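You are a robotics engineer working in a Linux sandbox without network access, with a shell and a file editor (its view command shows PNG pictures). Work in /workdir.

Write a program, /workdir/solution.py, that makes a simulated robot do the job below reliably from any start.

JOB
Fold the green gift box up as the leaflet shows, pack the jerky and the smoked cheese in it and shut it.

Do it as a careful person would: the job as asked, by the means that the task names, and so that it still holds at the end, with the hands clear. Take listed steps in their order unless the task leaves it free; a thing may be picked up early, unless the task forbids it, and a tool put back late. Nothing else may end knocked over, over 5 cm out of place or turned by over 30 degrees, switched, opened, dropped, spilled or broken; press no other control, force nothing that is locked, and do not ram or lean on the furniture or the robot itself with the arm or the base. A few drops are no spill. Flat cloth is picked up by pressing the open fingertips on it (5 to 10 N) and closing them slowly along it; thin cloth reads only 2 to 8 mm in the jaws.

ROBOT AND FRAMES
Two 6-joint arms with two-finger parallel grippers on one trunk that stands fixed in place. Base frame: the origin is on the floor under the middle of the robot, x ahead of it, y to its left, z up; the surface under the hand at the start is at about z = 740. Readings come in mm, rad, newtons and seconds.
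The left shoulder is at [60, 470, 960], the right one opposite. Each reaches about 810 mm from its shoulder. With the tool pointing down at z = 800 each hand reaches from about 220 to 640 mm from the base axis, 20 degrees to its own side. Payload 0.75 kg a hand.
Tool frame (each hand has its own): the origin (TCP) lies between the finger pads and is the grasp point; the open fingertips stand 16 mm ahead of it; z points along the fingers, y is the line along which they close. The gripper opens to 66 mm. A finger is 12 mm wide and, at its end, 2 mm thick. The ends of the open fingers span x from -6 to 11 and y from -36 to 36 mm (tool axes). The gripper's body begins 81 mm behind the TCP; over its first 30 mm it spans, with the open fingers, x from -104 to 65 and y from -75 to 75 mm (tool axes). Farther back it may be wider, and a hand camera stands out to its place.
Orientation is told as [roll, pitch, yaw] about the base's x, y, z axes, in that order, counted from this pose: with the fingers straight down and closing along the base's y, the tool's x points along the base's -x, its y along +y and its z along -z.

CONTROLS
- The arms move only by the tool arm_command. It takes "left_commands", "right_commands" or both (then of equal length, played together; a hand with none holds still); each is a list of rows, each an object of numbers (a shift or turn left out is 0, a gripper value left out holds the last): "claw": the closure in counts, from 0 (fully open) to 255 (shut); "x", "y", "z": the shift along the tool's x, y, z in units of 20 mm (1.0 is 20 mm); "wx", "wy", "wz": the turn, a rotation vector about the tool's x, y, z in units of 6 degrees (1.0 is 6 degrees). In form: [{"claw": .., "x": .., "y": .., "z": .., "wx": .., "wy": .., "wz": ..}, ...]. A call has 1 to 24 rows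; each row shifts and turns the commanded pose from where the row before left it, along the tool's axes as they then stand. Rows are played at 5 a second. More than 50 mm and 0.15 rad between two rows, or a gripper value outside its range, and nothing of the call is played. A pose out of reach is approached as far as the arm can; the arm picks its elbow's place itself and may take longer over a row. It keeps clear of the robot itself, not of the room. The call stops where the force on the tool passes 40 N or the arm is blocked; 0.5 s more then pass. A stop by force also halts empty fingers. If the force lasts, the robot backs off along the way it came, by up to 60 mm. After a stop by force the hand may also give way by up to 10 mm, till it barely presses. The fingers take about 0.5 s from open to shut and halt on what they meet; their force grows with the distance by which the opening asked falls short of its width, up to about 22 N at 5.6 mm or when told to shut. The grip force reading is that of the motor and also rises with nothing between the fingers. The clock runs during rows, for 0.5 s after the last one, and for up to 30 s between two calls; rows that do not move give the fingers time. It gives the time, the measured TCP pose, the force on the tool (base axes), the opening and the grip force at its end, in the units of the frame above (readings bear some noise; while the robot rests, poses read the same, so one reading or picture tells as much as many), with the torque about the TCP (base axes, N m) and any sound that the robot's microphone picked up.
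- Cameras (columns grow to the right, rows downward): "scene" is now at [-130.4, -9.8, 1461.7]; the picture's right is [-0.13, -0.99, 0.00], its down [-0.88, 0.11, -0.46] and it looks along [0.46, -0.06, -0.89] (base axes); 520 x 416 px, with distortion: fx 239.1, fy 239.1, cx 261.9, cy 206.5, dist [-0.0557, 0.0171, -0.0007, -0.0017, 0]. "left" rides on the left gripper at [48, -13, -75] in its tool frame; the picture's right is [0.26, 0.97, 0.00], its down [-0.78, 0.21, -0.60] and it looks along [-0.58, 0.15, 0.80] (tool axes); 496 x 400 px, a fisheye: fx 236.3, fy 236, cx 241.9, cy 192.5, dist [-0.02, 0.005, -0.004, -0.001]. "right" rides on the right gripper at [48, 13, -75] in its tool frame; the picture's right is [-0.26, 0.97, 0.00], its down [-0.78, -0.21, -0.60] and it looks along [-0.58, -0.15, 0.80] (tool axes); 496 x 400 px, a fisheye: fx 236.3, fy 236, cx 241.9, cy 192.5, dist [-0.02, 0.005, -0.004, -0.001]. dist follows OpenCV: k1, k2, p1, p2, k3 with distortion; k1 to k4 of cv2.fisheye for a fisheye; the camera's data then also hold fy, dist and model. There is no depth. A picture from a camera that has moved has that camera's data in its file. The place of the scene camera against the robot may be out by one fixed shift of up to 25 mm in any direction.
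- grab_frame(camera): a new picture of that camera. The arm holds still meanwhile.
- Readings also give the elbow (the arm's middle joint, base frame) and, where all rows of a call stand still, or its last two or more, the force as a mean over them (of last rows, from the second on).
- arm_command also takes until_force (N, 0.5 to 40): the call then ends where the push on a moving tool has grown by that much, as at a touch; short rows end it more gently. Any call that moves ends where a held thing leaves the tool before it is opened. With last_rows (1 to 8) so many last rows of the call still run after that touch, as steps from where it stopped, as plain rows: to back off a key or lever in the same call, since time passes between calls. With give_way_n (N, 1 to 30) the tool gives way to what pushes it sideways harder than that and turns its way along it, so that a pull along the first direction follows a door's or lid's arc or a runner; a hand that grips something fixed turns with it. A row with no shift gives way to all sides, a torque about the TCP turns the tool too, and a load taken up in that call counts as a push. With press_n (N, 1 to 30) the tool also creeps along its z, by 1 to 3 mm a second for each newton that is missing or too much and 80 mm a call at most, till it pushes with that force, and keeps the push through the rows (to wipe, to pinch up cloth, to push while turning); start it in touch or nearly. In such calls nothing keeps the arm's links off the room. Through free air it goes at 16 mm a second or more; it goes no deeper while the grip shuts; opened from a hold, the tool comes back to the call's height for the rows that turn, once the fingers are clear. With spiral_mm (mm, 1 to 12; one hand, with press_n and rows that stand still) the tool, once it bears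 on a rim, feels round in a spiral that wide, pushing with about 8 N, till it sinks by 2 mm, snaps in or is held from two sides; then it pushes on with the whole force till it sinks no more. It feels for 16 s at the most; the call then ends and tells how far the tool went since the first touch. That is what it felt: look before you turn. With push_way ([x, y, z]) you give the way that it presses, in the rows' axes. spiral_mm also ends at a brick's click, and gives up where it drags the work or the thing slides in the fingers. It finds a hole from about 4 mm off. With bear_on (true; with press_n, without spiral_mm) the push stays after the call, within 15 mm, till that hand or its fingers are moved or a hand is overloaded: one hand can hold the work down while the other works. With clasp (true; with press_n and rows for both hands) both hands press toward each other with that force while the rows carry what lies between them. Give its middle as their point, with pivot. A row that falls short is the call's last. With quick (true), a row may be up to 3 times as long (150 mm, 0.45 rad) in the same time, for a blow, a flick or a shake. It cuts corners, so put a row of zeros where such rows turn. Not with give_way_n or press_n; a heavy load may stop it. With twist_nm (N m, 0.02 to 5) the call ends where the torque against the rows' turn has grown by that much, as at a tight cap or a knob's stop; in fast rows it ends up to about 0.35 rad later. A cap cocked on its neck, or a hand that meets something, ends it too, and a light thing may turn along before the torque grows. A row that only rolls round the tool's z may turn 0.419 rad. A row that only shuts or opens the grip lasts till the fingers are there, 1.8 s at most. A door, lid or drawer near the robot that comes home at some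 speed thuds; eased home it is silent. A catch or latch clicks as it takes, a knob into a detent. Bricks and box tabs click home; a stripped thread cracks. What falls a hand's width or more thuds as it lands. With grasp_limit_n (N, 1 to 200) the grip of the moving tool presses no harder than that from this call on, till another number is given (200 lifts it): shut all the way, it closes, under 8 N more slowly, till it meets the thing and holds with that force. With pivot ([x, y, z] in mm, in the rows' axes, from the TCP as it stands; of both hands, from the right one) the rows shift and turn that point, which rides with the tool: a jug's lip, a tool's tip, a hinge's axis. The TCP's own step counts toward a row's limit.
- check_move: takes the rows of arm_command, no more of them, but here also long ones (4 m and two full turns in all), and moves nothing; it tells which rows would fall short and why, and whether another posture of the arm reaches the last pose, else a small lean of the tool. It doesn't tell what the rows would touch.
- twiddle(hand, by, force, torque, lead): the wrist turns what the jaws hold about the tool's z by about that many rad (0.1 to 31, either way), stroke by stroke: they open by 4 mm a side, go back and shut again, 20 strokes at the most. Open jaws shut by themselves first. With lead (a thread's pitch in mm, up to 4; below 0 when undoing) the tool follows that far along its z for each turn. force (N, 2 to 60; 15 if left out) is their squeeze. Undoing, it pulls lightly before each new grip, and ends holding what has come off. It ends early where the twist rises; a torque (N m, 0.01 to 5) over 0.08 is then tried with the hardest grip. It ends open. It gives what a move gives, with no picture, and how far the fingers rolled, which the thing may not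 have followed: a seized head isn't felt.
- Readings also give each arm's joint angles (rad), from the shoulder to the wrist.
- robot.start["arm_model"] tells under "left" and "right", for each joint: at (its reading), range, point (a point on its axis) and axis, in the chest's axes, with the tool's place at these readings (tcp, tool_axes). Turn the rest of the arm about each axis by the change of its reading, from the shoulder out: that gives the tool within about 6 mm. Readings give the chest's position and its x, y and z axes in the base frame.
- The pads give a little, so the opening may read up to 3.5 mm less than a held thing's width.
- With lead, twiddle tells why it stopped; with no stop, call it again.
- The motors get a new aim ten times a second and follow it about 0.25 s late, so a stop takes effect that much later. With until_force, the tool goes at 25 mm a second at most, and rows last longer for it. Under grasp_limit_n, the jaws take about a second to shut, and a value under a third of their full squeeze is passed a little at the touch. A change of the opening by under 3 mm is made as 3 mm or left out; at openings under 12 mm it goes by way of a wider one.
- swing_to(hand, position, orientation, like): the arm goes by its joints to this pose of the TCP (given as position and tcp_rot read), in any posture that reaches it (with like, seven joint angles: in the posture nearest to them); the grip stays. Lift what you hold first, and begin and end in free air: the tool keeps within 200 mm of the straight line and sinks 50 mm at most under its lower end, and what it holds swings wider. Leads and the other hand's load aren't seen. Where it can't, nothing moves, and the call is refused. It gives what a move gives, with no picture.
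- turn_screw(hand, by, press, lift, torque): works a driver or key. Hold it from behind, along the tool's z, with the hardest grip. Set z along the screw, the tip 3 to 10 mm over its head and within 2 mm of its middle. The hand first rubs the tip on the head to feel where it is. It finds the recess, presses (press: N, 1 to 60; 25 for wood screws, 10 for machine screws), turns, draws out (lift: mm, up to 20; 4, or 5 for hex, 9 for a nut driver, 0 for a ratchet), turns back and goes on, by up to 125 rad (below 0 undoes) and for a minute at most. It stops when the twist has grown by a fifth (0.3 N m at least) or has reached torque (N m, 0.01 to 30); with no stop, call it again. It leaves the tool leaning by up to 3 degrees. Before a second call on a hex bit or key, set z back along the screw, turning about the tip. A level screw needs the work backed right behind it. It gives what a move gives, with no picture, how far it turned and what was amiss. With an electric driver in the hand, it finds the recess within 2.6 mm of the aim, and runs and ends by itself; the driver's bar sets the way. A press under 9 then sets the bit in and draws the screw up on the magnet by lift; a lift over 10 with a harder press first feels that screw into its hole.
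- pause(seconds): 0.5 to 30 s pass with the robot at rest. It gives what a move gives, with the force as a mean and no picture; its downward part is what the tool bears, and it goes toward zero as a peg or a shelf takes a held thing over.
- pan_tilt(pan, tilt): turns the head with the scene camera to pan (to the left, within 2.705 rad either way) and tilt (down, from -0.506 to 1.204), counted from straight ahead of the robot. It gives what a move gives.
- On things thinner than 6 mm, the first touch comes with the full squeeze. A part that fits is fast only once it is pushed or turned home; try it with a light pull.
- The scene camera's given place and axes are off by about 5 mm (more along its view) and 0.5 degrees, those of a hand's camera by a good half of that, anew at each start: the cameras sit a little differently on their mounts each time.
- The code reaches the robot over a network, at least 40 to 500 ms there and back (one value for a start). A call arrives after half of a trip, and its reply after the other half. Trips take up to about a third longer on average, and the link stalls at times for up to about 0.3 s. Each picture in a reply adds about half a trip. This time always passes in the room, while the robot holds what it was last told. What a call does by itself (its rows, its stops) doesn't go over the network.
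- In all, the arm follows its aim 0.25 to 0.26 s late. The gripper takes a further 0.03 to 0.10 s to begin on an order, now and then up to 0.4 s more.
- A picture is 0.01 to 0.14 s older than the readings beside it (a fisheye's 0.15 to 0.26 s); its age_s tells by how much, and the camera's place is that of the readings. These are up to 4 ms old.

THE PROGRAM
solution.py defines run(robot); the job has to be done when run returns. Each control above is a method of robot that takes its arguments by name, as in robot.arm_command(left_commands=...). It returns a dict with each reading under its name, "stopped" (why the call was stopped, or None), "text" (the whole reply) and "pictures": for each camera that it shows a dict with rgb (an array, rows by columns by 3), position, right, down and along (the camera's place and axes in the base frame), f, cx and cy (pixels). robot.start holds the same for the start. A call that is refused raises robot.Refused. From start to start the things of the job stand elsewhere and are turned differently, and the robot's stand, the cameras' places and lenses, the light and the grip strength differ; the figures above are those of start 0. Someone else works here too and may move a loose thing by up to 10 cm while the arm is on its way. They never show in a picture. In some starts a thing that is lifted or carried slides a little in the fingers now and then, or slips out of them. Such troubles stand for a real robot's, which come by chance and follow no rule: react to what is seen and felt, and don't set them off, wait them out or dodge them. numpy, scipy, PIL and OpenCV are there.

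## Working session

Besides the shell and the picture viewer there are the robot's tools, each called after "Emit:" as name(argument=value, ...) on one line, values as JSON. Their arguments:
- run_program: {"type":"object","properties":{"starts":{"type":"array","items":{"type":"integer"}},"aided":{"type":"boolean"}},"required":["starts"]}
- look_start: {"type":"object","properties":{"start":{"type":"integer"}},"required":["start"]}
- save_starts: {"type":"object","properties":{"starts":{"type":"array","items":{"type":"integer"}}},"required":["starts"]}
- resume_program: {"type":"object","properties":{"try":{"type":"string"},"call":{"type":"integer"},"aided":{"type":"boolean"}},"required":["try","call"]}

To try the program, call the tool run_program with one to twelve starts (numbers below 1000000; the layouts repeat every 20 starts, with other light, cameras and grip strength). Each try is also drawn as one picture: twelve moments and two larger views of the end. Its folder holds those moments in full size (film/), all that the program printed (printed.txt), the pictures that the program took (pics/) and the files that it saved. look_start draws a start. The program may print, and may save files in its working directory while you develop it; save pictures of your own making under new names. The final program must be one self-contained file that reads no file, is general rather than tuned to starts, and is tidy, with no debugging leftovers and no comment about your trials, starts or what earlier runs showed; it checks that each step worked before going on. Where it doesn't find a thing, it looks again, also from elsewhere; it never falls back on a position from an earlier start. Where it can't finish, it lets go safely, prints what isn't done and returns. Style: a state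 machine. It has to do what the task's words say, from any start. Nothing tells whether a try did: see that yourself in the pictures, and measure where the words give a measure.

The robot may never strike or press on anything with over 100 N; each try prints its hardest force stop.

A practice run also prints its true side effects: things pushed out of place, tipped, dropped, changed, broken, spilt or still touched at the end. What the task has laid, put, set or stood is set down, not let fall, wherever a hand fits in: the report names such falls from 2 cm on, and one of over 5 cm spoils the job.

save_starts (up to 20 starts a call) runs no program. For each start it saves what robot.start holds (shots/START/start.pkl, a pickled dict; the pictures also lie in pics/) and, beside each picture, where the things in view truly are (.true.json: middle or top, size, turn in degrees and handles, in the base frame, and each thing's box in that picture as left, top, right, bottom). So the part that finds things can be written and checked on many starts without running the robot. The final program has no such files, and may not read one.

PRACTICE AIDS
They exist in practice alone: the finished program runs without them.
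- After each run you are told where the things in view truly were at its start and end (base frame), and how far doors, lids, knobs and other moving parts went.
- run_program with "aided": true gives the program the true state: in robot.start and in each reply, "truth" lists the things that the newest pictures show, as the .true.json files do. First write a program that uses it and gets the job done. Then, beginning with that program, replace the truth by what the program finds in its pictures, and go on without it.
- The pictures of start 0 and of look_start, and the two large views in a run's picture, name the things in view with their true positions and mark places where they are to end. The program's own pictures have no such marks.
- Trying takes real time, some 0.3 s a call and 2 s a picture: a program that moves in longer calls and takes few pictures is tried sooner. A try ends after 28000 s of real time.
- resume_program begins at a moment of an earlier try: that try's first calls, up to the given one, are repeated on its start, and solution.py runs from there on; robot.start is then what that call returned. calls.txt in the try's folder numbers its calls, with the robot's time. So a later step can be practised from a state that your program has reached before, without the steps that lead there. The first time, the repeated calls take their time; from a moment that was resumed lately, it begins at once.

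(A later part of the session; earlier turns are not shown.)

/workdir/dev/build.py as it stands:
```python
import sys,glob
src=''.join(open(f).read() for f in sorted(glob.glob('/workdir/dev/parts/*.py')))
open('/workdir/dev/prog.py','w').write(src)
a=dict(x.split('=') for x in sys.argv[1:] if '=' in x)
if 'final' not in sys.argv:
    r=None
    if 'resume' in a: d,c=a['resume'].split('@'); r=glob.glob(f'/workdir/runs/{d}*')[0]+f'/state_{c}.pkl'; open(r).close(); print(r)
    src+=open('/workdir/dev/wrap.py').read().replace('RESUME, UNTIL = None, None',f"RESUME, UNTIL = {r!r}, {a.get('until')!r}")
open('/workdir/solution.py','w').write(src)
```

```bash
cd /workdir && ls && wc -l dev/parts/*.py dev/wrap.py dev/build.py dev/dry2.py
```

```text
dev
fit004.pkl
m_left.png
m_scene_a.png
m_scene_b.png
mosaic.png
pics
runs
shots
solution.py
start0
v.png
  222 dev/parts/1_base.py
  338 dev/parts/2_vision.py
  236 dev/parts/3_motion.py
  852 dev/parts/4_job.py
  108 dev/wrap.py
    9 dev/build.py
   60 dev/dry2.py
 1825 total
```

```bash
cd /workdir && cat dev/parts/1_base.py
```

```text
"""Fold the green gift box as its leaflet shows, pack the jerky and the cheese, and shut it.

The job is a state machine (class Job). It works through two helpers: Estimate fits a
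jointed model of the box to the green outline in the pictures, and learns on the flat
blank how far arms and cameras are off; Rig turns fingertip paths into commands for the
soft arms.

Lengths are in mm, forces in N, angles of the box in degrees. The box frame has its origin
on the table under the middle of the box's floor; V points to the lid, U along the lid's
hinge, away from the robot, and Z up.
"""
import re
from collections import Counter, namedtuple

import cv2
import numpy as np
from scipy.ndimage import map_coordinates
from scipy.spatial import cKDTree
from scipy.spatial.transform import Rotation

U, V, Z = np.eye(3)
NO_FORCE = np.zeros(3)
TABLE = 740.0
PLATE_EDGE, PLATE_TOP = 165.0, 820.0      # the robot's own base plate
TIP = 16.0                                # fingertips ahead of the TCP
OPEN = 66.0


class Trouble(Exception):
    """A step did not go as planned."""


# ---------------------------------------------------------------- geometry

def sin(degrees):
    return np.sin(np.radians(degrees))


def cos(degrees):
    return np.cos(np.radians(degrees))


def vec(*values):
    return np.array(values, float)


def unit(v):
    return np.asarray(v, float) / np.linalg.norm(v)


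def ramp(x, zero, one):
    return np.clip((x - zero) / (one - zero), 0, 1)


def spin(rotation_vector):
    return Rotation.from_rotvec(rotation_vector).as_matrix()


def turn(axis, degrees):
    return spin(unit(axis) * np.radians(degrees))


def turn_between(a, b):
    """The rotation vector, in the axes a, that takes them to the axes b."""
    return Rotation.from_matrix(a.T @ b).as_rotvec()


def heading(azimuth):
    return cos(azimuth) * U + sin(azimuth) * V


def rising(elevation):
    """The direction that rises from V toward Z, and beyond toward -V."""
    return cos(elevation) * V + sin(elevation) * Z


def tool(fingers, jaws):
    """Tool axes with the fingers along one direction, closing as nearly as can be along another."""
    z = unit(fingers)
    y = unit(jaws - z * (jaws @ z))
    return np.stack([np.cross(y, z), y, z], 1)


def leaning(azimuth, lean, jaws):
    """Tool axes with the fingers down and the wrist leaning toward an azimuth."""
    return tool(-sin(lean) * heading(azimuth) - cos(lean) * Z, jaws)


def from_behind(elevation):
    """Tool axes for a hand that comes from the lid's side, one finger above the other."""
    return tool(-rising(elevation), -rising(elevation + 90))


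# ---------------------------------------------------------------- the box and the food

Panel = namedtuple("Panel", "parent hinge outward outline")
Pack = namedtuple("Pack", "length width height slot")

CARD = 3.0
SIDE_HINGE, SIDE_HEIGHT, EAR_HINGE = 86.5, 53.2, 78.3
FRONT_HINGE, INNER_HINGE, INNER_HEIGHT = -81.6, -141.3, 50.2
WING_HINGE, FLAP_HINGE = 81.6, 287.7
FAR, NEAR = 1, -1
FRONT, BACK = -1, 1
PACKS = {"smoked cheese": Pack(100, 44, 22, 31), "jerky": Pack(112, 50, 20, -30)}


def blank_panels():
    """The panels as they lie in the flat blank, each after the one that it hangs on."""
    def mirrored(half):
        return half + [(-u, v) for u, v in reversed(half)]

    panels = {
        "floor": (None, (0, 0), V, mirrored([(86.5, -81.6), (86.5, 81.7)])),
        "front": ("floor", (0, FRONT_HINGE), -V, mirrored([(88, -134.7), (88, -81.6)])),
        "top": ("front", (0, -134.7), -V, mirrored([(85, -141.3), (86, -134.7)])),
        "inner": ("top", (0, INNER_HINGE), -V, mirrored(
            [(30, -191.5), (32, -194.3), (62, -194.3), (64, -191.5), (81.5, -191.5), (84, -141.3)])),
        "back": ("floor", (0, 81.7), V, mirrored([(86, 81.7), (86, 134.7)])),
        "lid": ("back", (0, 134.7), V, mirrored([(81.6, 134.7), (81.6, FLAP_HINGE)])),
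        "flap": ("lid", (0, FLAP_HINGE), V, mirrored([(76.5, FLAP_HINGE), (65, 331)])),
    }
    side = [(86.5, -78.3), (139.7, -78.3), (139.7, 78.3), (86.5, 78.3)]
    ear = [(89.5, 78.3), (138, 78.3), (138, 119), (128, 137), (89.5, 137)]
    wing = [(81.6, 140.5), (90, 142), (103, 151), (115, 168), (126.5, 190), (126.5, 265), (81.6, 281)]
    for su in (FAR, NEAR):
        panels["side", su] = ("floor", (su * SIDE_HINGE, 0), su * U, [(su * u, v) for u, v in side])
        panels["wing", su] = ("lid", (su * WING_HINGE, 0), su * U, [(su * u, v) for u, v in wing])
        for sv in (FRONT, BACK):
            panels["ear", su, sv] = (("side", su), (0, sv * EAR_HINGE), sv * V,
                                     [(su * u, sv * v) for u, v in ear])
    return {name: Panel(parent, vec(*hinge, CARD / 2), outward, np.array(outline, float))
            for name, (parent, hinge, outward, outline) in panels.items()}


def rim(outline, spacing=5.0):
    """Points round a flat outline, at mid-thickness, and the outline's direction at each."""
    points, directions = [], []
    for a, b in zip(outline, np.roll(outline, -1, 0)):
        count = int(np.ceil(np.linalg.norm(b - a) / spacing))
        for t in (np.arange(count) + 0.5) / count:
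            points.append([*(a + (b - a) * t), CARD / 2])
            directions.append([*unit(b - a), 0])
    return np.array(points), np.array(directions)


PANELS = blank_panels()
HINGES = [name for name in PANELS if name != "floor"]
RIMS = {name: rim(panel.outline) for name, panel in PANELS.items()}


def on_inner_wall(front, top, inner, reach, proud=CARD / 2):
    """The point on the inner wall's outer face, reach from its hinge, at these three folds."""
    def along(angle):
        return rising(180 - angle)
    return (FRONT_HINGE * V + CARD / 2 * Z + 53.1 * along(front) + 6.6 * along(front + top)
            + reach * along(front + top + inner) + proud * along(front + top + inner - 90))


def on_lid(back, lid, v):
    """The point on the lid's middle line that lies at v in the flat blank."""
    return 81.7 * V + CARD / 2 * Z + 53 * rising(back) + (v - 134.7) * rising(back + lid)


# ---------------------------------------------------------------- the arms

JOINTS = [0, 1, 3, 4, 5, 6]               # the third reading is a fixed joint
FINGERS_DOWN = np.diag([-1.0, 1.0, -1.0])


def read_pose(reply, hand):
    angles = Rotation.from_euler("xyz", reply[hand + "_tcp_rot"])
    return vec(*reply[hand + "_position"]), angles.as_matrix() @ FINGERS_DOWN


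class Chain:
    """The kinematics of one arm, from its joint readings to its TCP."""

    def __init__(self, start, hand):
        model, chest = start["arm_model"][hand], vec(*start["chest position"])
        self.at = np.array(model["at"])[JOINTS]
        self.limits = np.array(model["range"])[JOINTS]
        self.points = np.array(model["point"])[JOINTS] + chest
        self.axes = np.array([unit(model["axis"][i]) for i in JOINTS])
        self.tcp = chest + model["tcp"]
        self.tool_axes = Rotation.from_matrix(np.array(model["tool_axes"]).T).as_matrix()

    def forward(self, q):
        """The TCP's position and axes, its Jacobian, and a point on each joint's axis."""
        rotation, shift, axes, points = np.eye(3), np.zeros(3), [], []
        for step, axis, point in zip(spin(self.axes * (q - self.at)[:, None]), self.axes, self.points):
            axes.append(rotation @ axis)
            points.append(rotation @ point + shift)
            shift = shift + rotation @ (point - step @ point)
            rotation = rotation @ step
        position, axes, points = rotation @ self.tcp + shift, np.array(axes), np.array(points)
        jacobian = np.vstack([np.cross(axes, position - points).T, axes.T])
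        return position, rotation @ self.tool_axes, jacobian, points

    def inverse(self, position, axes, q):
        """The joint angles near q for a pose of the TCP, and by how much they miss it."""
        weights = vec(1, 1, 1, 200, 200, 200)
        for _ in range(80):
            now, now_axes, jacobian, _ = self.forward(q)
            error = np.r_[position - now, now_axes @ turn_between(now_axes, axes)] * weights
            miss = np.linalg.norm(error)
            if miss < 0.01:
                break
            jacobian = jacobian * weights[:, None]
            step = np.linalg.solve(jacobian.T @ jacobian + np.eye(6) * (4 + 10 * miss), jacobian.T @ error)
            q = np.clip(q + step / max(1, np.abs(step).max() / 0.3), *self.limits.T)
        return q, miss

    def posture(self, position, axes):
        """Like inverse, in the posture with the least twist of the forearm."""
        def bearing(point):
            return np.arctan2(*(point - self.points[0])[1::-1])
        waist = self.at[0] + (bearing(position) - bearing(self.tcp)) * self.axes[0, 2]
        found = [self.inverse(position, axes, vec(waist, 0.3, 1.2, 0, 1.6, roll)) for roll in (0, -2, 2)]
        return min(found, key=lambda f: 10 * f[1] + abs(f[0][3]))
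```

```bash
cd /workdir && cat dev/parts/2_vision.py
```

```text
# ---------------------------------------------------------------- seeing

class View:
    """One picture: its lens, its colours against the table's wood, and its green outline."""

    def __init__(self, camera, picture):
        self.camera = camera
        self.lens = {key: picture[key] for key in ("model", "dist", "f", "fy", "cx", "cy")}
        self.position = vec(*picture["position"])
        self.axes = Rotation.from_matrix(
            np.stack([picture["right"], picture["down"], picture["along"]], 1)).as_matrix()
        self.rgb = cv2.GaussianBlur(picture["rgb"].astype(np.float32), (0, 0), 0.7)
        warmth = self.rgb[..., 0] - self.rgb[..., 2]
        wood = np.median(self.rgb[warmth > 0.6 * np.percentile(warmth, 96)], 0)
        red, green, blue = np.log((self.rgb + 8) / (wood + 8)).transpose(2, 0, 1)
        self.light = np.maximum(red, green)
        self.yellow = (red + green) / 2 - blue
        self.purple = (red + blue) / 2 - green
        self.green = (green - red > 0.3) & (self.purple < -0.1) & (green > -2.1)
        self.woody = (np.abs(self.purple) < 0.1) & (np.abs(self.yellow - 0.08) < 0.2) & (self.light > -1.3)
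        self.other = ~self.green & (self.woody | (self.light > -0.45))
        self.white = ramp(self.yellow, -0.03, -0.14) * (self.light > -0.45) * ~self.green
        self.trace_outline()

    def trace_outline(self):
        """Finds the points, with their normals, where green card meets something light."""
        mask = cv2.morphologyEx(self.green.astype(np.uint8), cv2.MORPH_OPEN, np.ones((2, 2)))
        contours, _ = cv2.findContours(mask, cv2.RETR_LIST, cv2.CHAIN_APPROX_NONE)
        points = np.vstack([c[:, 0] for c in contours if len(c) > 30] + [np.zeros((1, 2))])
        soft = cv2.GaussianBlur(mask.astype(np.float32), (0, 0), 2)
        normals = -np.stack([self.sample(np.gradient(soft, axis=a), points) for a in (1, 0)], 1)
        normals /= np.linalg.norm(normals, axis=1, keepdims=True) + 1e-9
        offsets = np.arange(-3.5, 3.6, 0.5)
        across = points[:, None] + normals[:, None] * offsets[:, None]
        profile = self.sample(self.rgb[..., 1] - self.rgb[..., 0], across)
        inside, outside = profile[:, :3].mean(1), profile[:, -3:].mean(1)
        share = np.clip((profile - outside[:, None]) / np.maximum(inside - outside, 1)[:, None], 0, 1)
        points = points + normals * (0.5 * share.sum(1) - 3.75)[:, None]
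        keep = (self.sample(self.other, points + 3 * normals) > 0.5) & (inside - outside > 10)
        keep[-1] = True
        self.edges, self.normals = points[keep], normals[keep]
        self.tree = cKDTree(np.c_[self.edges, 15 * self.normals])

    @staticmethod
    def sample(image, pixels):
        return map_coordinates(image.astype(np.float32), [pixels[..., 1], pixels[..., 0]], order=1)

    def project(self, points, position, axes):
        """The pixels of points in the base frame, with the camera at the given pose."""
        x, y, z = np.moveaxis((points - position) @ axes, -1, 0)
        lens, k = self.lens, self.lens["dist"]
        if lens["model"] == "fisheye":
            radius = np.hypot(x, y) + 1e-9
            angle = np.arctan2(radius, z)
            t = np.minimum(angle, 1.3) ** 2
            scale = angle * (1 + t * (k[0] + t * (k[1] + t * (k[2] + t * k[3])))) / radius
            a, b = x * scale, y * scale
        else:
            x, y = x / np.maximum(z, 1), y / np.maximum(z, 1)
            t = x * x + y * y
            scale = 1 + t * (k[0] + t * (k[1] + t * k[4]))
            a = x * scale + 2 * k[2] * x * y + k[3] * (t + 2 * x * x)
            b = y * scale + 2 * k[3] * x * y + k[2] * (t + 2 * y * y)
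        return np.stack([lens["f"] * a + lens["cx"], lens["fy"] * b + lens["cy"]], -1)


Outline = namedtuple("Outline", "points pixels normals gradient panels")
Fit = namedtuple("Fit", "x spread matched share")


class Estimate:
    """A Kalman filter over the errors of arms and cameras and the pose and folds of the box.

    For each arm it holds six joint offsets, the shift and turn of its camera on the mount and
    the shift of its base. The last six numbers are a picture's own error of pose.
    """

    ARMS = {"left": slice(0, 15), "right": slice(15, 30)}
    SCENE, POSE, FOLDS, JITTER = slice(30, 36), slice(36, 39), slice(39, 53), slice(53, 59)
    ARM_SPREAD = [0.04] * 6 + [3] * 3 + [0.006] * 3 + [3] * 3
    LOOSE = vec(25, 25, 8)

    def __init__(self, start):
        self.chains = {hand: Chain(start, hand) for hand in self.ARMS}
        self.mounts = {}
        for hand in self.ARMS:
            view, (position, axes) = View(hand, start["pictures"][hand]), read_pose(start, hand)
            self.mounts[hand] = axes.T @ (view.position - position), axes.T @ view.axes
        self.x = np.zeros(59)
        self.spread = np.diag(np.r_[self.ARM_SPREAD * 2, [15] * 3, [0.01] * 3, self.LOOSE,
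                                    [0.3] * 14, [0.6] * 3, [0.002] * 3] ** 2)

    @property
    def pose(self):
        return self.x[self.POSE].copy()

    def index(self, hinge):
        return self.FOLDS.start + HINGES.index(hinge)

    def angle(self, hinge):
        return self.x[self.index(hinge)]

    def doubt(self, hinge):
        return np.sqrt(self.spread[self.index(hinge), self.index(hinge)])

    @staticmethod
    def loosened(spread, where, deviations):
        spread, where = spread.copy(), np.r_[where]
        spread[where, :] = spread[:, where] = 0
        spread[where, where] = np.square(deviations)
        return spread

    def expect(self, hinge, angle, deviation=5.0):
        self.x[self.index(hinge)] = angle
        self.spread = self.loosened(self.spread, self.index(hinge), deviation)

    def expect_pose(self, pose):
        self.x[self.POSE] = pose
        self.spread = self.loosened(self.spread, self.POSE, self.LOOSE)

    def end_calibration(self):
        self.spread = self.loosened(self.spread, slice(0, self.POSE.start), 0)
        self.spread = self.loosened(self.spread, self.JITTER, [1] * 3 + [0.004] * 3)

    def touched(self, hand, q, height):
        """Takes in that the fingertips are at this height with the joints at q."""
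        position, axes, jacobian, _ = self.chains[hand].forward(q + self.x[self.ARMS[hand]][:6])
        row = np.zeros(len(self.x))
        row[self.ARMS[hand]] = np.r_[jacobian[2] + np.cross(jacobian[3:].T, TIP * axes[:, 2])[:, 2],
                                     np.zeros(6), Z]
        error = height - position[2] - TIP * axes[2, 2] - self.x[self.ARMS[hand]][14]
        gain = self.spread @ row / (row @ self.spread @ row + 0.6 ** 2)
        self.x += gain * error
        self.spread -= np.outer(gain, row @ self.spread)

    def view(self, camera, picture, q=None):
        view = View(camera, picture)
        if camera in self.ARMS:
            offset, tilt = self.mounts[camera]
            axes = view.axes @ tilt.T
            view.q, _ = self.chains[camera].inverse(view.position - axes @ offset, axes, q)
        return view

    def camera(self, view, x):
        """The camera's true pose, and how it shifts and turns with each number of x."""
        twists = np.zeros((6, len(x)))
        twists[:, self.JITTER] = np.eye(6)
        if view.camera in self.ARMS:
            errors, (offset, tilt) = x[self.ARMS[view.camera]], self.mounts[view.camera]
            position, axes, jacobian, _ = self.chains[view.camera].forward(view.q + errors[:6])
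            lever = axes @ (offset + errors[6:9])
            jacobian[:3] += np.cross(jacobian[3:].T, lever).T
            twists[:, self.ARMS[view.camera]] = np.c_[jacobian, np.kron(np.eye(2), axes), np.eye(6, 3)]
            position, axes = position + lever + errors[12:], axes @ spin(errors[9:12]) @ tilt
        else:
            twists[:, self.SCENE] = np.eye(6)
            position, axes = view.position + x[self.SCENE][:3], spin(x[self.SCENE][3:]) @ view.axes
        return position + x[self.JITTER][:3], spin(x[self.JITTER][3:]) @ axes, twists

    def placed(self, x):
        """For each panel, the rotation and shift that take it from the blank to the base frame."""
        placed = {"floor": (turn(Z, x[self.POSE][2]), vec(*x[self.POSE][:2], TABLE))}
        for name, angle in zip(HINGES, x[self.FOLDS]):
            panel = PANELS[name]
            rotation, shift = placed[panel.parent]
            fold = turn(np.cross(panel.outward, Z), angle)
            placed[name] = rotation @ fold, shift + rotation @ (panel.hinge - fold @ panel.hinge)
        return placed

    def drawn(self, view, x):
        """The mask of the box in the picture, and the rims of the faces that the camera sees."""
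        position, axes, _ = self.camera(view, x)
        mask, faces = np.zeros(view.green.shape, np.uint8), []
        for name, (rotation, shift) in self.placed(x).items():
            points = RIMS[name][0] @ rotation.T + shift
            face = rotation[:, 2] * CARD / 2 * np.sign((position - points[0]) @ rotation[:, 2])
            pixels = view.project(points + face, position, axes)
            cv2.fillPoly(mask, [np.round(pixels * 16).astype(np.int32)], 1, shift=4)
            faces.append((points + face, RIMS[name][1] @ rotation.T))
        return mask, faces

    def outline(self, view, x):
        """The points of the model that lie on its outline in the picture."""
        position, axes, _ = self.camera(view, x)
        mask, faces = self.drawn(view, x)
        points, directions = (np.vstack(part) for part in zip(*faces))
        panels = np.repeat(np.arange(len(faces)), [len(face[0]) for face in faces])
        pixels = view.project(points, position, axes)
        slopes = np.stack([view.project(points + 0.1 * e, position, axes) - pixels for e in np.eye(3)], 2) / 0.1
        tangents = np.einsum("nij,nj->ni", slopes, directions)
        normals = tangents[:, ::-1] * [1, -1] / (np.linalg.norm(tangents, axis=1, keepdims=True) + 1e-9)
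        ahead, behind = ((view.sample(mask, pixels + s * 2.5 * normals)
                          + view.sample(mask, pixels + s * 4 * normals)) / 2 for s in (1, -1))
        normals[ahead > behind] *= -1
        at_plate = points[:, 0] + (position - points)[:, 0] * np.clip(
            (PLATE_TOP - points[:, 2]) / np.maximum(position[2] - points[:, 2], 1), 0, 1)
        keep = ((np.minimum(ahead, behind) < 0.05) & (np.maximum(ahead, behind) > 0.7)
                & np.all((pixels > 6) & (pixels < np.array(mask.shape[::-1]) - 7), 1)
                & (at_plate > PLATE_EDGE + 12))
        gradient = np.einsum("ni,nij->nj", normals, slopes)
        return Outline(points[keep], pixels[keep], normals[keep], gradient[keep], panels[keep])

    def jacobian(self, view, x, outline):
        """How far each outline point moves along its normal with each number of x."""
        def by_twist(point):
            return np.c_[outline.gradient, np.cross(outline.points - point, outline.gradient)]
        position, _, twists = self.camera(view, x)
        jacobian, placed = -by_twist(position) @ twists, self.placed(x)
        jacobian[:, self.POSE] = by_twist(placed["floor"][1])[:, [0, 1, 5]] * [1, 1, np.radians(1)]
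        for number, name in enumerate(PANELS):
            mine = outline.panels == number
            while name != "floor" and mine.any():
                (rotation, shift), panel = placed[name], PANELS[name]
                axis = rotation @ np.cross(panel.outward, Z) * np.radians(1)
                jacobian[mine, self.index(name)] = by_twist(rotation @ panel.hinge + shift)[mine, 3:] @ axis
                name = panel.parent
        return jacobian

    def fit(self, view, prior, spread, x, slack=1.0):
        """Draws the model's outline, starting at x, onto the outline in the picture."""
        matched, share, narrowed = 0, 0.0, spread
        for _ in range(12):
            outline = self.outline(view, x)
            if len(outline.points) < 10:
                return Fit(prior, spread, 0, 0.0)
            jacobian = self.jacobian(view, x, outline)
            noise = np.hypot(0.5, 0.8 * np.linalg.norm(outline.gradient, axis=1))
            play = slack * np.sqrt(np.einsum("ni,ij,nj->n", jacobian, spread, jacobian))
            sigma = np.hypot(noise, np.minimum(play, 25 * slack))
            _, nearest = view.tree.query(np.c_[outline.pixels, 15 * outline.normals])
            offsets = view.edges[nearest] - outline.pixels
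            errors = np.sum(offsets * outline.normals, 1)
            found = ((np.linalg.norm(offsets, axis=1) < 3 + 3 * sigma)
                     & (np.sum(view.normals[nearest] * outline.normals, 1) > 0.8))
            weights = found / (3 * sigma ** 2) / (1 + (errors / (2 * sigma)) ** 2) ** 2
            narrowed = np.linalg.solve(np.eye(len(x)) + spread @ (jacobian.T * weights) @ jacobian, spread)
            x = prior + narrowed @ (jacobian.T @ (weights * (errors + jacobian @ (x - prior))))
            slack *= 0.6
            good = found & (np.abs(errors) < 2.5 * noise)
            in_sight = good | np.all([view.sample(view.green | view.other, outline.pixels + s * outline.normals) > 0.9
                                      for s in (-5, 5)], 0)
            matched, share = good.sum(), good.sum() / max(in_sight.sum(), 1)
        return Fit(x, (narrowed + narrowed.T) / 2, matched, share)

    def search(self, view, x, reach, yaws):
        """The best pose of the box on a coarse grid around x."""
        position, axes, _ = self.camera(view, x)
        green, other = (cv2.GaussianBlur(m.astype(np.float32), (0, 0), 1.5) for m in (view.green, view.other))
        steps = np.arange(-reach, reach + 1, 8.0)
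        shifts = np.array([(dx, dy, 0) for dx in steps for dy in steps])
        best = -np.inf, x
        for yaw in yaws:
            turned = x.copy()
            turned[self.POSE] += [0, 0, yaw]
            outline = self.outline(view, turned)
            points, gradient = outline.points[::3], outline.gradient[::3]
            outward = 8 * gradient / np.linalg.norm(gradient, axis=1, keepdims=True)
            inner, outer = (view.project(points + s * outward + shifts[:, None], position, axes) for s in (-1, 1))
            scores = np.sum(view.sample(green, inner) * view.sample(other, outer), 1)
            turned[self.POSE] += shifts[scores.argmax()]
            best = max(best, (scores.max(), turned), key=lambda b: b[0])
        return best[1]

    def scan(self, view, x, hinge, angles):
        """Sets one fold of x to the angle that covers the picture's green best."""
        expected, costs = x[self.index(hinge)], []
        for angle in angles:
            x[self.index(hinge)] = angle
            mask = self.drawn(view, x)[0] > 0
            costs.append(np.sum(mask & view.other) + np.sum(~mask & view.green))
        costs = np.array(costs) + 3.0 * np.abs(np.array(angles) - expected)
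        x[self.index(hinge)] = angles[costs.argmin()]

    def observe(self, view, unsure=(), anywhere=False):
        """Takes in a picture and tells whether the box was found in it.

        The folds in unsure are tried through their whole range. A box that is no longer where
        it was is searched for around that place.
        """
        prior, loose = self.x.copy(), self.loosened(self.spread, self.POSE, self.LOOSE)
        fit = self.fit(view, prior, loose, prior)
        if fit.share < 0.8 or fit.matched < 40:
            reach, yaws = (200, range(-180, 180, 6)) if anywhere else (120, range(-30, 31, 5))
            moved = self.search(view, prior, reach, yaws)
            other = self.fit(view, moved, loose, moved, 0.4)
            if other.matched * other.share > 1.3 * fit.matched * fit.share:
                fit, prior = other, moved
        if unsure:
            x = fit.x.copy()
            for hinge in unsure:
                self.scan(view, x, hinge, range(-40, 131, 6))
                prior[self.index(hinge)] = x[self.index(hinge)]
            fit = self.fit(view, prior, loose, x, 0.6)
        if fit.share < 0.55 or fit.matched < 30:
            return False
        shift = fit.x[self.POSE] - self.pose
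        if shift @ np.linalg.solve((fit.spread + self.spread)[self.POSE, self.POSE], shift) < 20:
            prior[self.POSE] = self.pose
            fit = self.fit(view, prior, self.spread, fit.x, 0.1)
        jitter = np.sqrt(np.diag(self.spread)[self.JITTER])
        self.x, self.spread = fit.x, self.loosened(fit.spread, self.JITTER, jitter)
        self.x[self.JITTER] = 0
        return True

    def from_above(self, view, image, xs, ys, height):
        """An image of the view laid onto a level plane: a row for each x, a column for each y."""
        position, axes, _ = self.camera(view, self.x)
        grid = np.stack(np.meshgrid(xs, ys, [TABLE + height], indexing="ij"), -1)[:, :, 0]
        return view.sample(image, view.project(grid, position, axes))

    def find_pack(self, view, name, low, high):
        """The best match, from 0 to 1, for a pack between two corners, and its x, y and yaw."""
        pack, cell = PACKS[name], 2.0
        if name == "jerky":
            colour = ramp(view.purple, 0.03, 0.12) * ramp(view.light, -0.1, -0.3) * (view.yellow + 2 * view.purple > -0.05)
        else:
            colour = ramp(view.yellow, 0.05, 0.2) * ramp(view.light, -0.6, -0.25) * ramp(view.purple, 0.01, -0.03) * ~view.green
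        xs, ys = (np.arange(a - 70, b + 71, cell) for a, b in zip(low, high))
        body = self.from_above(view, colour, xs, ys, 0.65 * pack.height)
        label = self.from_above(view, view.white, xs, ys, pack.height)
        dx, dy = np.mgrid[-35:36, -35:36] * cell
        best = 0.0, None
        for yaw in range(0, 180, 3):
            def inside(length, width):
                along, across = dx * cos(yaw) + dy * sin(yaw), dy * cos(yaw) - dx * sin(yaw)
                return (np.clip((length / 2 - abs(along)) / cell + 0.5, 0, 1)
                        * np.clip((width / 2 - abs(across)) / cell + 0.5, 0, 1))
            whole, middle = inside(pack.length, pack.width), inside(pack.length * 0.55, pack.width * 0.45)
            ring, around = whole - middle, inside(pack.length + 20, pack.width + 20) - whole
            shape = cv2.filter2D(body, -1, ring / ring.sum() - around / around.sum()).clip(0)
            labelled = cv2.filter2D(label, -1, middle / middle.sum() - ring / ring.sum()).clip(0)
            score = (shape ** 0.65 * labelled ** 0.35)[35:-35, 35:-35]
            i, j = np.unravel_index(score.argmax(), score.shape)
            if score[i, j] > best[0]:
                best = score[i, j], vec(xs[i + 35], ys[j + 35], yaw)
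        return best
```

```bash
cd /workdir && cat dev/parts/3_motion.py
```

```text
# ---------------------------------------------------------------- moving

# A pose of the point between the fingertips, the force to push with there and the jaws' gap.
Way = namedtuple("Way", "point axes force gap", defaults=(NO_FORCE, None))


def by_finger(point, axes, gap, finger, force=NO_FORCE):
    """The way that puts one fingertip (+1 or -1 along the tool's y) on a point."""
    return Way(point - finger * gap / 2 * axes[:, 1], axes, force, gap)


def shifted(way, shift):
    return way._replace(point=way.point + shift)


class Arm:
    """One soft arm: where it is, where it is meant to be, and the command that gets it there."""

    STIFFNESS = vec(43, 265, 227, 78, 37, 10.4)           # N m / rad
    SAG = vec(0, 2.61, 3.0, 6.74, 2.32, 0)                # mrad per 100 mm of the hand's lever
    FRICTION = vec(4.6, 0.2, 6.2, 2.1, 1.8, 5.2)          # mrad
    LOAD_FRICTION = vec(0, 2.54, 0.51, 0, 0, 0)           # mrad per 100 mm of the hand's lever

    def __init__(self, name, estimate, reply):
        self.name, self.estimate, self.chain = name, estimate, estimate.chains[name]
        self.read(reply)
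        self.gap = OPEN
        self.reset(read_pose(reply, name))

    def read(self, reply):
        joints = np.array(reply[self.name + "_joint angles"])[JOINTS]
        self.q, _ = self.chain.inverse(*read_pose(reply, self.name), joints)
        self.opening = reply[self.name + "_opening"]

    def reset(self, commanded):
        self.commanded, self.aim = commanded, self.q.copy()
        self.sliding, self.push, self.pressing = np.zeros(6), NO_FORCE, False

    def tip(self, q):
        """The true pose of the fingertips when the joints read q."""
        errors = self.estimate.x[Estimate.ARMS[self.name]]
        position, axes, _, _ = self.chain.forward(q + errors[:6])
        return position + errors[12:] + TIP * axes[:, 2], axes

    def joints(self, point, axes, near=None):
        """The joint readings at which the fingertips truly have a pose, or None if out of reach."""
        errors = self.estimate.x[Estimate.ARMS[self.name]]
        position = point - errors[12:] - TIP * axes[:, 2]
        if near is None:
            q, miss = self.chain.posture(position, axes)
        else:
            q, miss = self.chain.inverse(position, axes, near + errors[:6])
        return q - errors[:6] if miss < 8 else None

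    def yielding(self, force):
        """By how much the joints give way when the fingertips push with a force."""
        _, axes, jacobian, _ = self.chain.forward(self.aim)
        return (jacobian[:3].T + np.cross(jacobian[3:].T, TIP * axes[:, 2])) @ force / 1000 / self.STIFFNESS

    def lag(self):
        """By how much weight and friction keep the joints from their command."""
        position, axes, jacobian, points = self.chain.forward(self.aim)
        levers = np.cross(jacobian[3:].T, position - 100 * axes[:, 2] - points)[:, 2] / 100
        lag = levers * self.SAG + self.sliding * (self.FRICTION + np.abs(levers) * self.LOAD_FRICTION)
        lag[1] += 2.6 * np.cross(jacobian[3:, 1], points[2] - points[1])[2] / 100
        return lag / 1000

    def row(self, step=None):
        """The row of arm_command for a step (joints, push, gap), or for staying as meant."""
        if step is not None:
            if not self.pressing:
                self.sliding = np.clip(self.sliding + (step[0] - self.aim) / 0.0015, -1, 1)
            self.aim, self.push, self.gap = step
        position, axes, _, _ = self.chain.forward(self.aim + self.lag() + self.yielding(self.push))
        old_position, old_axes = self.commanded
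        shift, twist = old_axes.T @ (position - old_position), turn_between(old_axes, axes)
        excess = max(1, np.linalg.norm(shift) / 49, np.linalg.norm(twist) / 0.148)
        shift, twist = shift / excess, twist / excess
        self.commanded = old_position + old_axes @ shift, old_axes @ spin(twist)
        values = np.r_[shift / 20, np.degrees(twist) / 6, 255 * np.clip(1 - self.gap / OPEN, 0, 1)]
        return dict(zip(("x", "y", "z", "wx", "wy", "wz", "claw"), values.tolist()))


class Rig:
    """The robot as the job uses it. Ways are given in the frame last set with use()."""

    def __init__(self, robot):
        self.robot = robot
        self.estimate = Estimate(robot.start)
        self.arms = [Arm(hand, self.estimate, robot.start) for hand in ("left", "right")]
        self.clicks, self.last_view = 0, None
        self.use(vec(0, 0, 0))

    def use(self, pose):
        self.origin, self.rotation = vec(*pose[:2], TABLE), turn(Z, pose[2])

    def call(self, control, **arguments):
        try:
            reply = getattr(self.robot, control)(**arguments)
        except self.robot.Refused as refusal:
            raise Trouble(f"{control} was refused: {refusal}") from refusal
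        if "left_position" in reply:
            for arm in self.arms:
                arm.read(reply)
        self.clicks += sum(line.count("click") for line in reply["text"].splitlines() if line.startswith("heard"))
        return reply

    def pause(self, seconds):
        self.call("pause", seconds=seconds)

    def picture(self, camera):
        arm = next((arm for arm in self.arms if arm.name == camera), None)
        picture = self.call("grab_frame", camera=camera)["pictures"][camera]
        self.last_view = self.estimate.view(camera, picture, arm.q if arm else None)
        return self.last_view

    def to_base(self, way):
        return self.origin + self.rotation @ way.point, self.rotation @ way.axes

    def way_at(self, arm, q):
        point, axes = arm.tip(q)
        return Way(self.rotation.T @ (point - self.origin), self.rotation.T @ axes)

    def here(self, arm):
        """Where the fingertips are meant to be."""
        return self.way_at(arm, arm.aim)

    def felt(self, arm):
        """Where the joint readings put the fingertips."""
        return self.way_at(arm, arm.q).point

    def plan(self, arm, ways, step=30, angle=0.1):
        """The steps that take the fingertips along straight lines through the ways."""
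        (point, axes), push, gap, q, steps = arm.tip(arm.aim), arm.push, arm.gap, arm.aim, []
        for way in ways:
            new_point, new_axes = self.to_base(way)
            new_push, new_gap = self.rotation @ way.force, gap if way.gap is None else way.gap
            twist = turn_between(axes, new_axes)
            moving = int(max(1, np.ceil(np.linalg.norm(new_point - point) / step), np.ceil(np.linalg.norm(twist) / angle)))
            count = int(max(moving, np.ceil(np.linalg.norm(new_push - push) / 4)))
            for i in range(1, count + 1):
                t = min(i / moving, 1)
                q = arm.joints(point + (new_point - point) * t, axes @ spin(twist * t), q)
                if q is None:
                    raise Trouble(f"the {arm.name} hand cannot reach {new_point.round()}")
                steps.append((q, push + (new_push - push) * i / count, gap + (new_gap - gap) * i / count))
            point, axes, push, gap = new_point, new_axes, new_push, new_gap
        return steps

    def play(self, plans, wait=1, carrying=False, **options):
        """Plays the steps of one or both arms. Card that is let go on purpose is no reason to stop."""
        total, done, resumed = max(map(len, plans.values())), 0, 0
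        while done < total:
            arms, count = self.arms if resumed else list(plans), min(16, total - done)
            rows, states = {arm: [] for arm in arms}, []
            for i in range(done, done + count + (wait if done + count == total else 0)):
                for arm in arms:
                    rows[arm].append(arm.row(plans[arm][i] if i < len(plans.get(arm, ())) else None))
                states.append([(arm.aim, arm.sliding) for arm in arms])
            reply = self.call("arm_command", **{arm.name + "_commands": rows[arm] for arm in arms}, **options)
            if not reply["stopped"]:
                done += count
                continue
            row = re.search(r"row (\d+)", reply["stopped"])
            if "left the tool" not in reply["stopped"] or carrying or not row or resumed > 5:
                for arm in self.arms:
                    arm.reset(read_pose(reply, arm.name))
                raise Trouble("the move was stopped: " + reply["stopped"])
            played = min(int(row.group(1)), count) - 1
            for arm, state in zip(arms, states[played]):
                arm.aim, arm.sliding = state
            for arm in self.arms:
                arm.commanded = read_pose(reply, arm.name)
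            done, resumed = done + played, resumed + 1

    def go(self, arm, ways, step=30, angle=0.1, **options):
        self.play({arm: self.plan(arm, ways, step, angle)}, **options)

    def go_both(self, left_ways, right_ways, step=30, **options):
        self.play({arm: self.plan(arm, ways, step) for arm, ways in zip(self.arms, (left_ways, right_ways))}, **options)

    def travel(self, arm, way, **options):
        """Goes straight to a way through free air, turning the tool the way round that the wrist can."""
        point, axes = self.to_base(way)
        goal, start = arm.joints(point, axes), self.here(arm).point
        if goal is None:
            raise Trouble(f"the {arm.name} hand cannot reach {point.round()}")
        def axes_at(t):
            return self.way_at(arm, arm.aim + (goal - arm.aim) * t).axes
        samples = [axes_at(t) for t in np.linspace(0, 1, 21)]
        sweep = 20 * max(np.linalg.norm(turn_between(a, b)) for a, b in zip(samples, samples[1:]))
        count = int(max(sweep / 0.13, np.linalg.norm(way.point - start) / 40)) + 1
        arm.pressing = False
        self.go(arm, [Way(start + (way.point - start) * t, axes_at(t), gap=way.gap)
                      for t in np.arange(1, count + 1) / count], 45, 0.145, **options)

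    def grip(self, arm, limit=200, wait=3, force=NO_FORCE):
        """Shuts the jaws where the hand is and gives the opening that they stop at."""
        self.go(arm, [self.here(arm)._replace(force=force, gap=0)], wait=wait, grasp_limit_n=limit)
        return arm.opening

    def open(self, arm, gap=OPEN):
        self.go(arm, [self.here(arm)._replace(gap=gap)], wait=2)

    def lift(self, arm, height):
        """Takes the push away and goes straight up."""
        here = self.here(arm)
        if arm.push.any():
            self.go(arm, [here], wait=0)
        arm.pressing = False
        self.go(arm, [shifted(here, height * Z)], wait=0)

    def press(self, arm, way, force):
        """Sets the fingertips down at a way and presses there, going lower until they bear."""
        arm.pressing = False
        if self.here(arm).point[2] > way.point[2] + 15:
            self.go(arm, [shifted(way, 14 * Z)], 25, wait=0)
        self.go(arm, [way], 5, wait=0)
        arm.pressing, arm.sliding = True, 0.3 * arm.sliding
        for _ in range(3):
            self.go(arm, [way._replace(force=-force * Z)])
            unhindered = way.point[2] - self.way_at(arm, arm.aim + arm.yielding(arm.push)).point[2]
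            if way.point[2] - self.felt(arm)[2] < 0.45 * unhindered:
                return
            way = way._replace(point=vec(*way.point[:2], self.felt(arm)[2]))
        raise Trouble(f"the {arm.name} hand found nothing to press on")

    def take_up(self, arm):
        """Makes the robot's commanded pose known, from a little above where the hand is."""
        position, axes, _, _ = arm.chain.forward(arm.q)
        position = position + 12 * Z
        self.call("swing_to", hand=arm.name, position=position.tolist(),
                  orientation=Rotation.from_matrix(axes @ FINGERS_DOWN).as_euler("xyz").tolist())
        arm.reset((position, axes))
```

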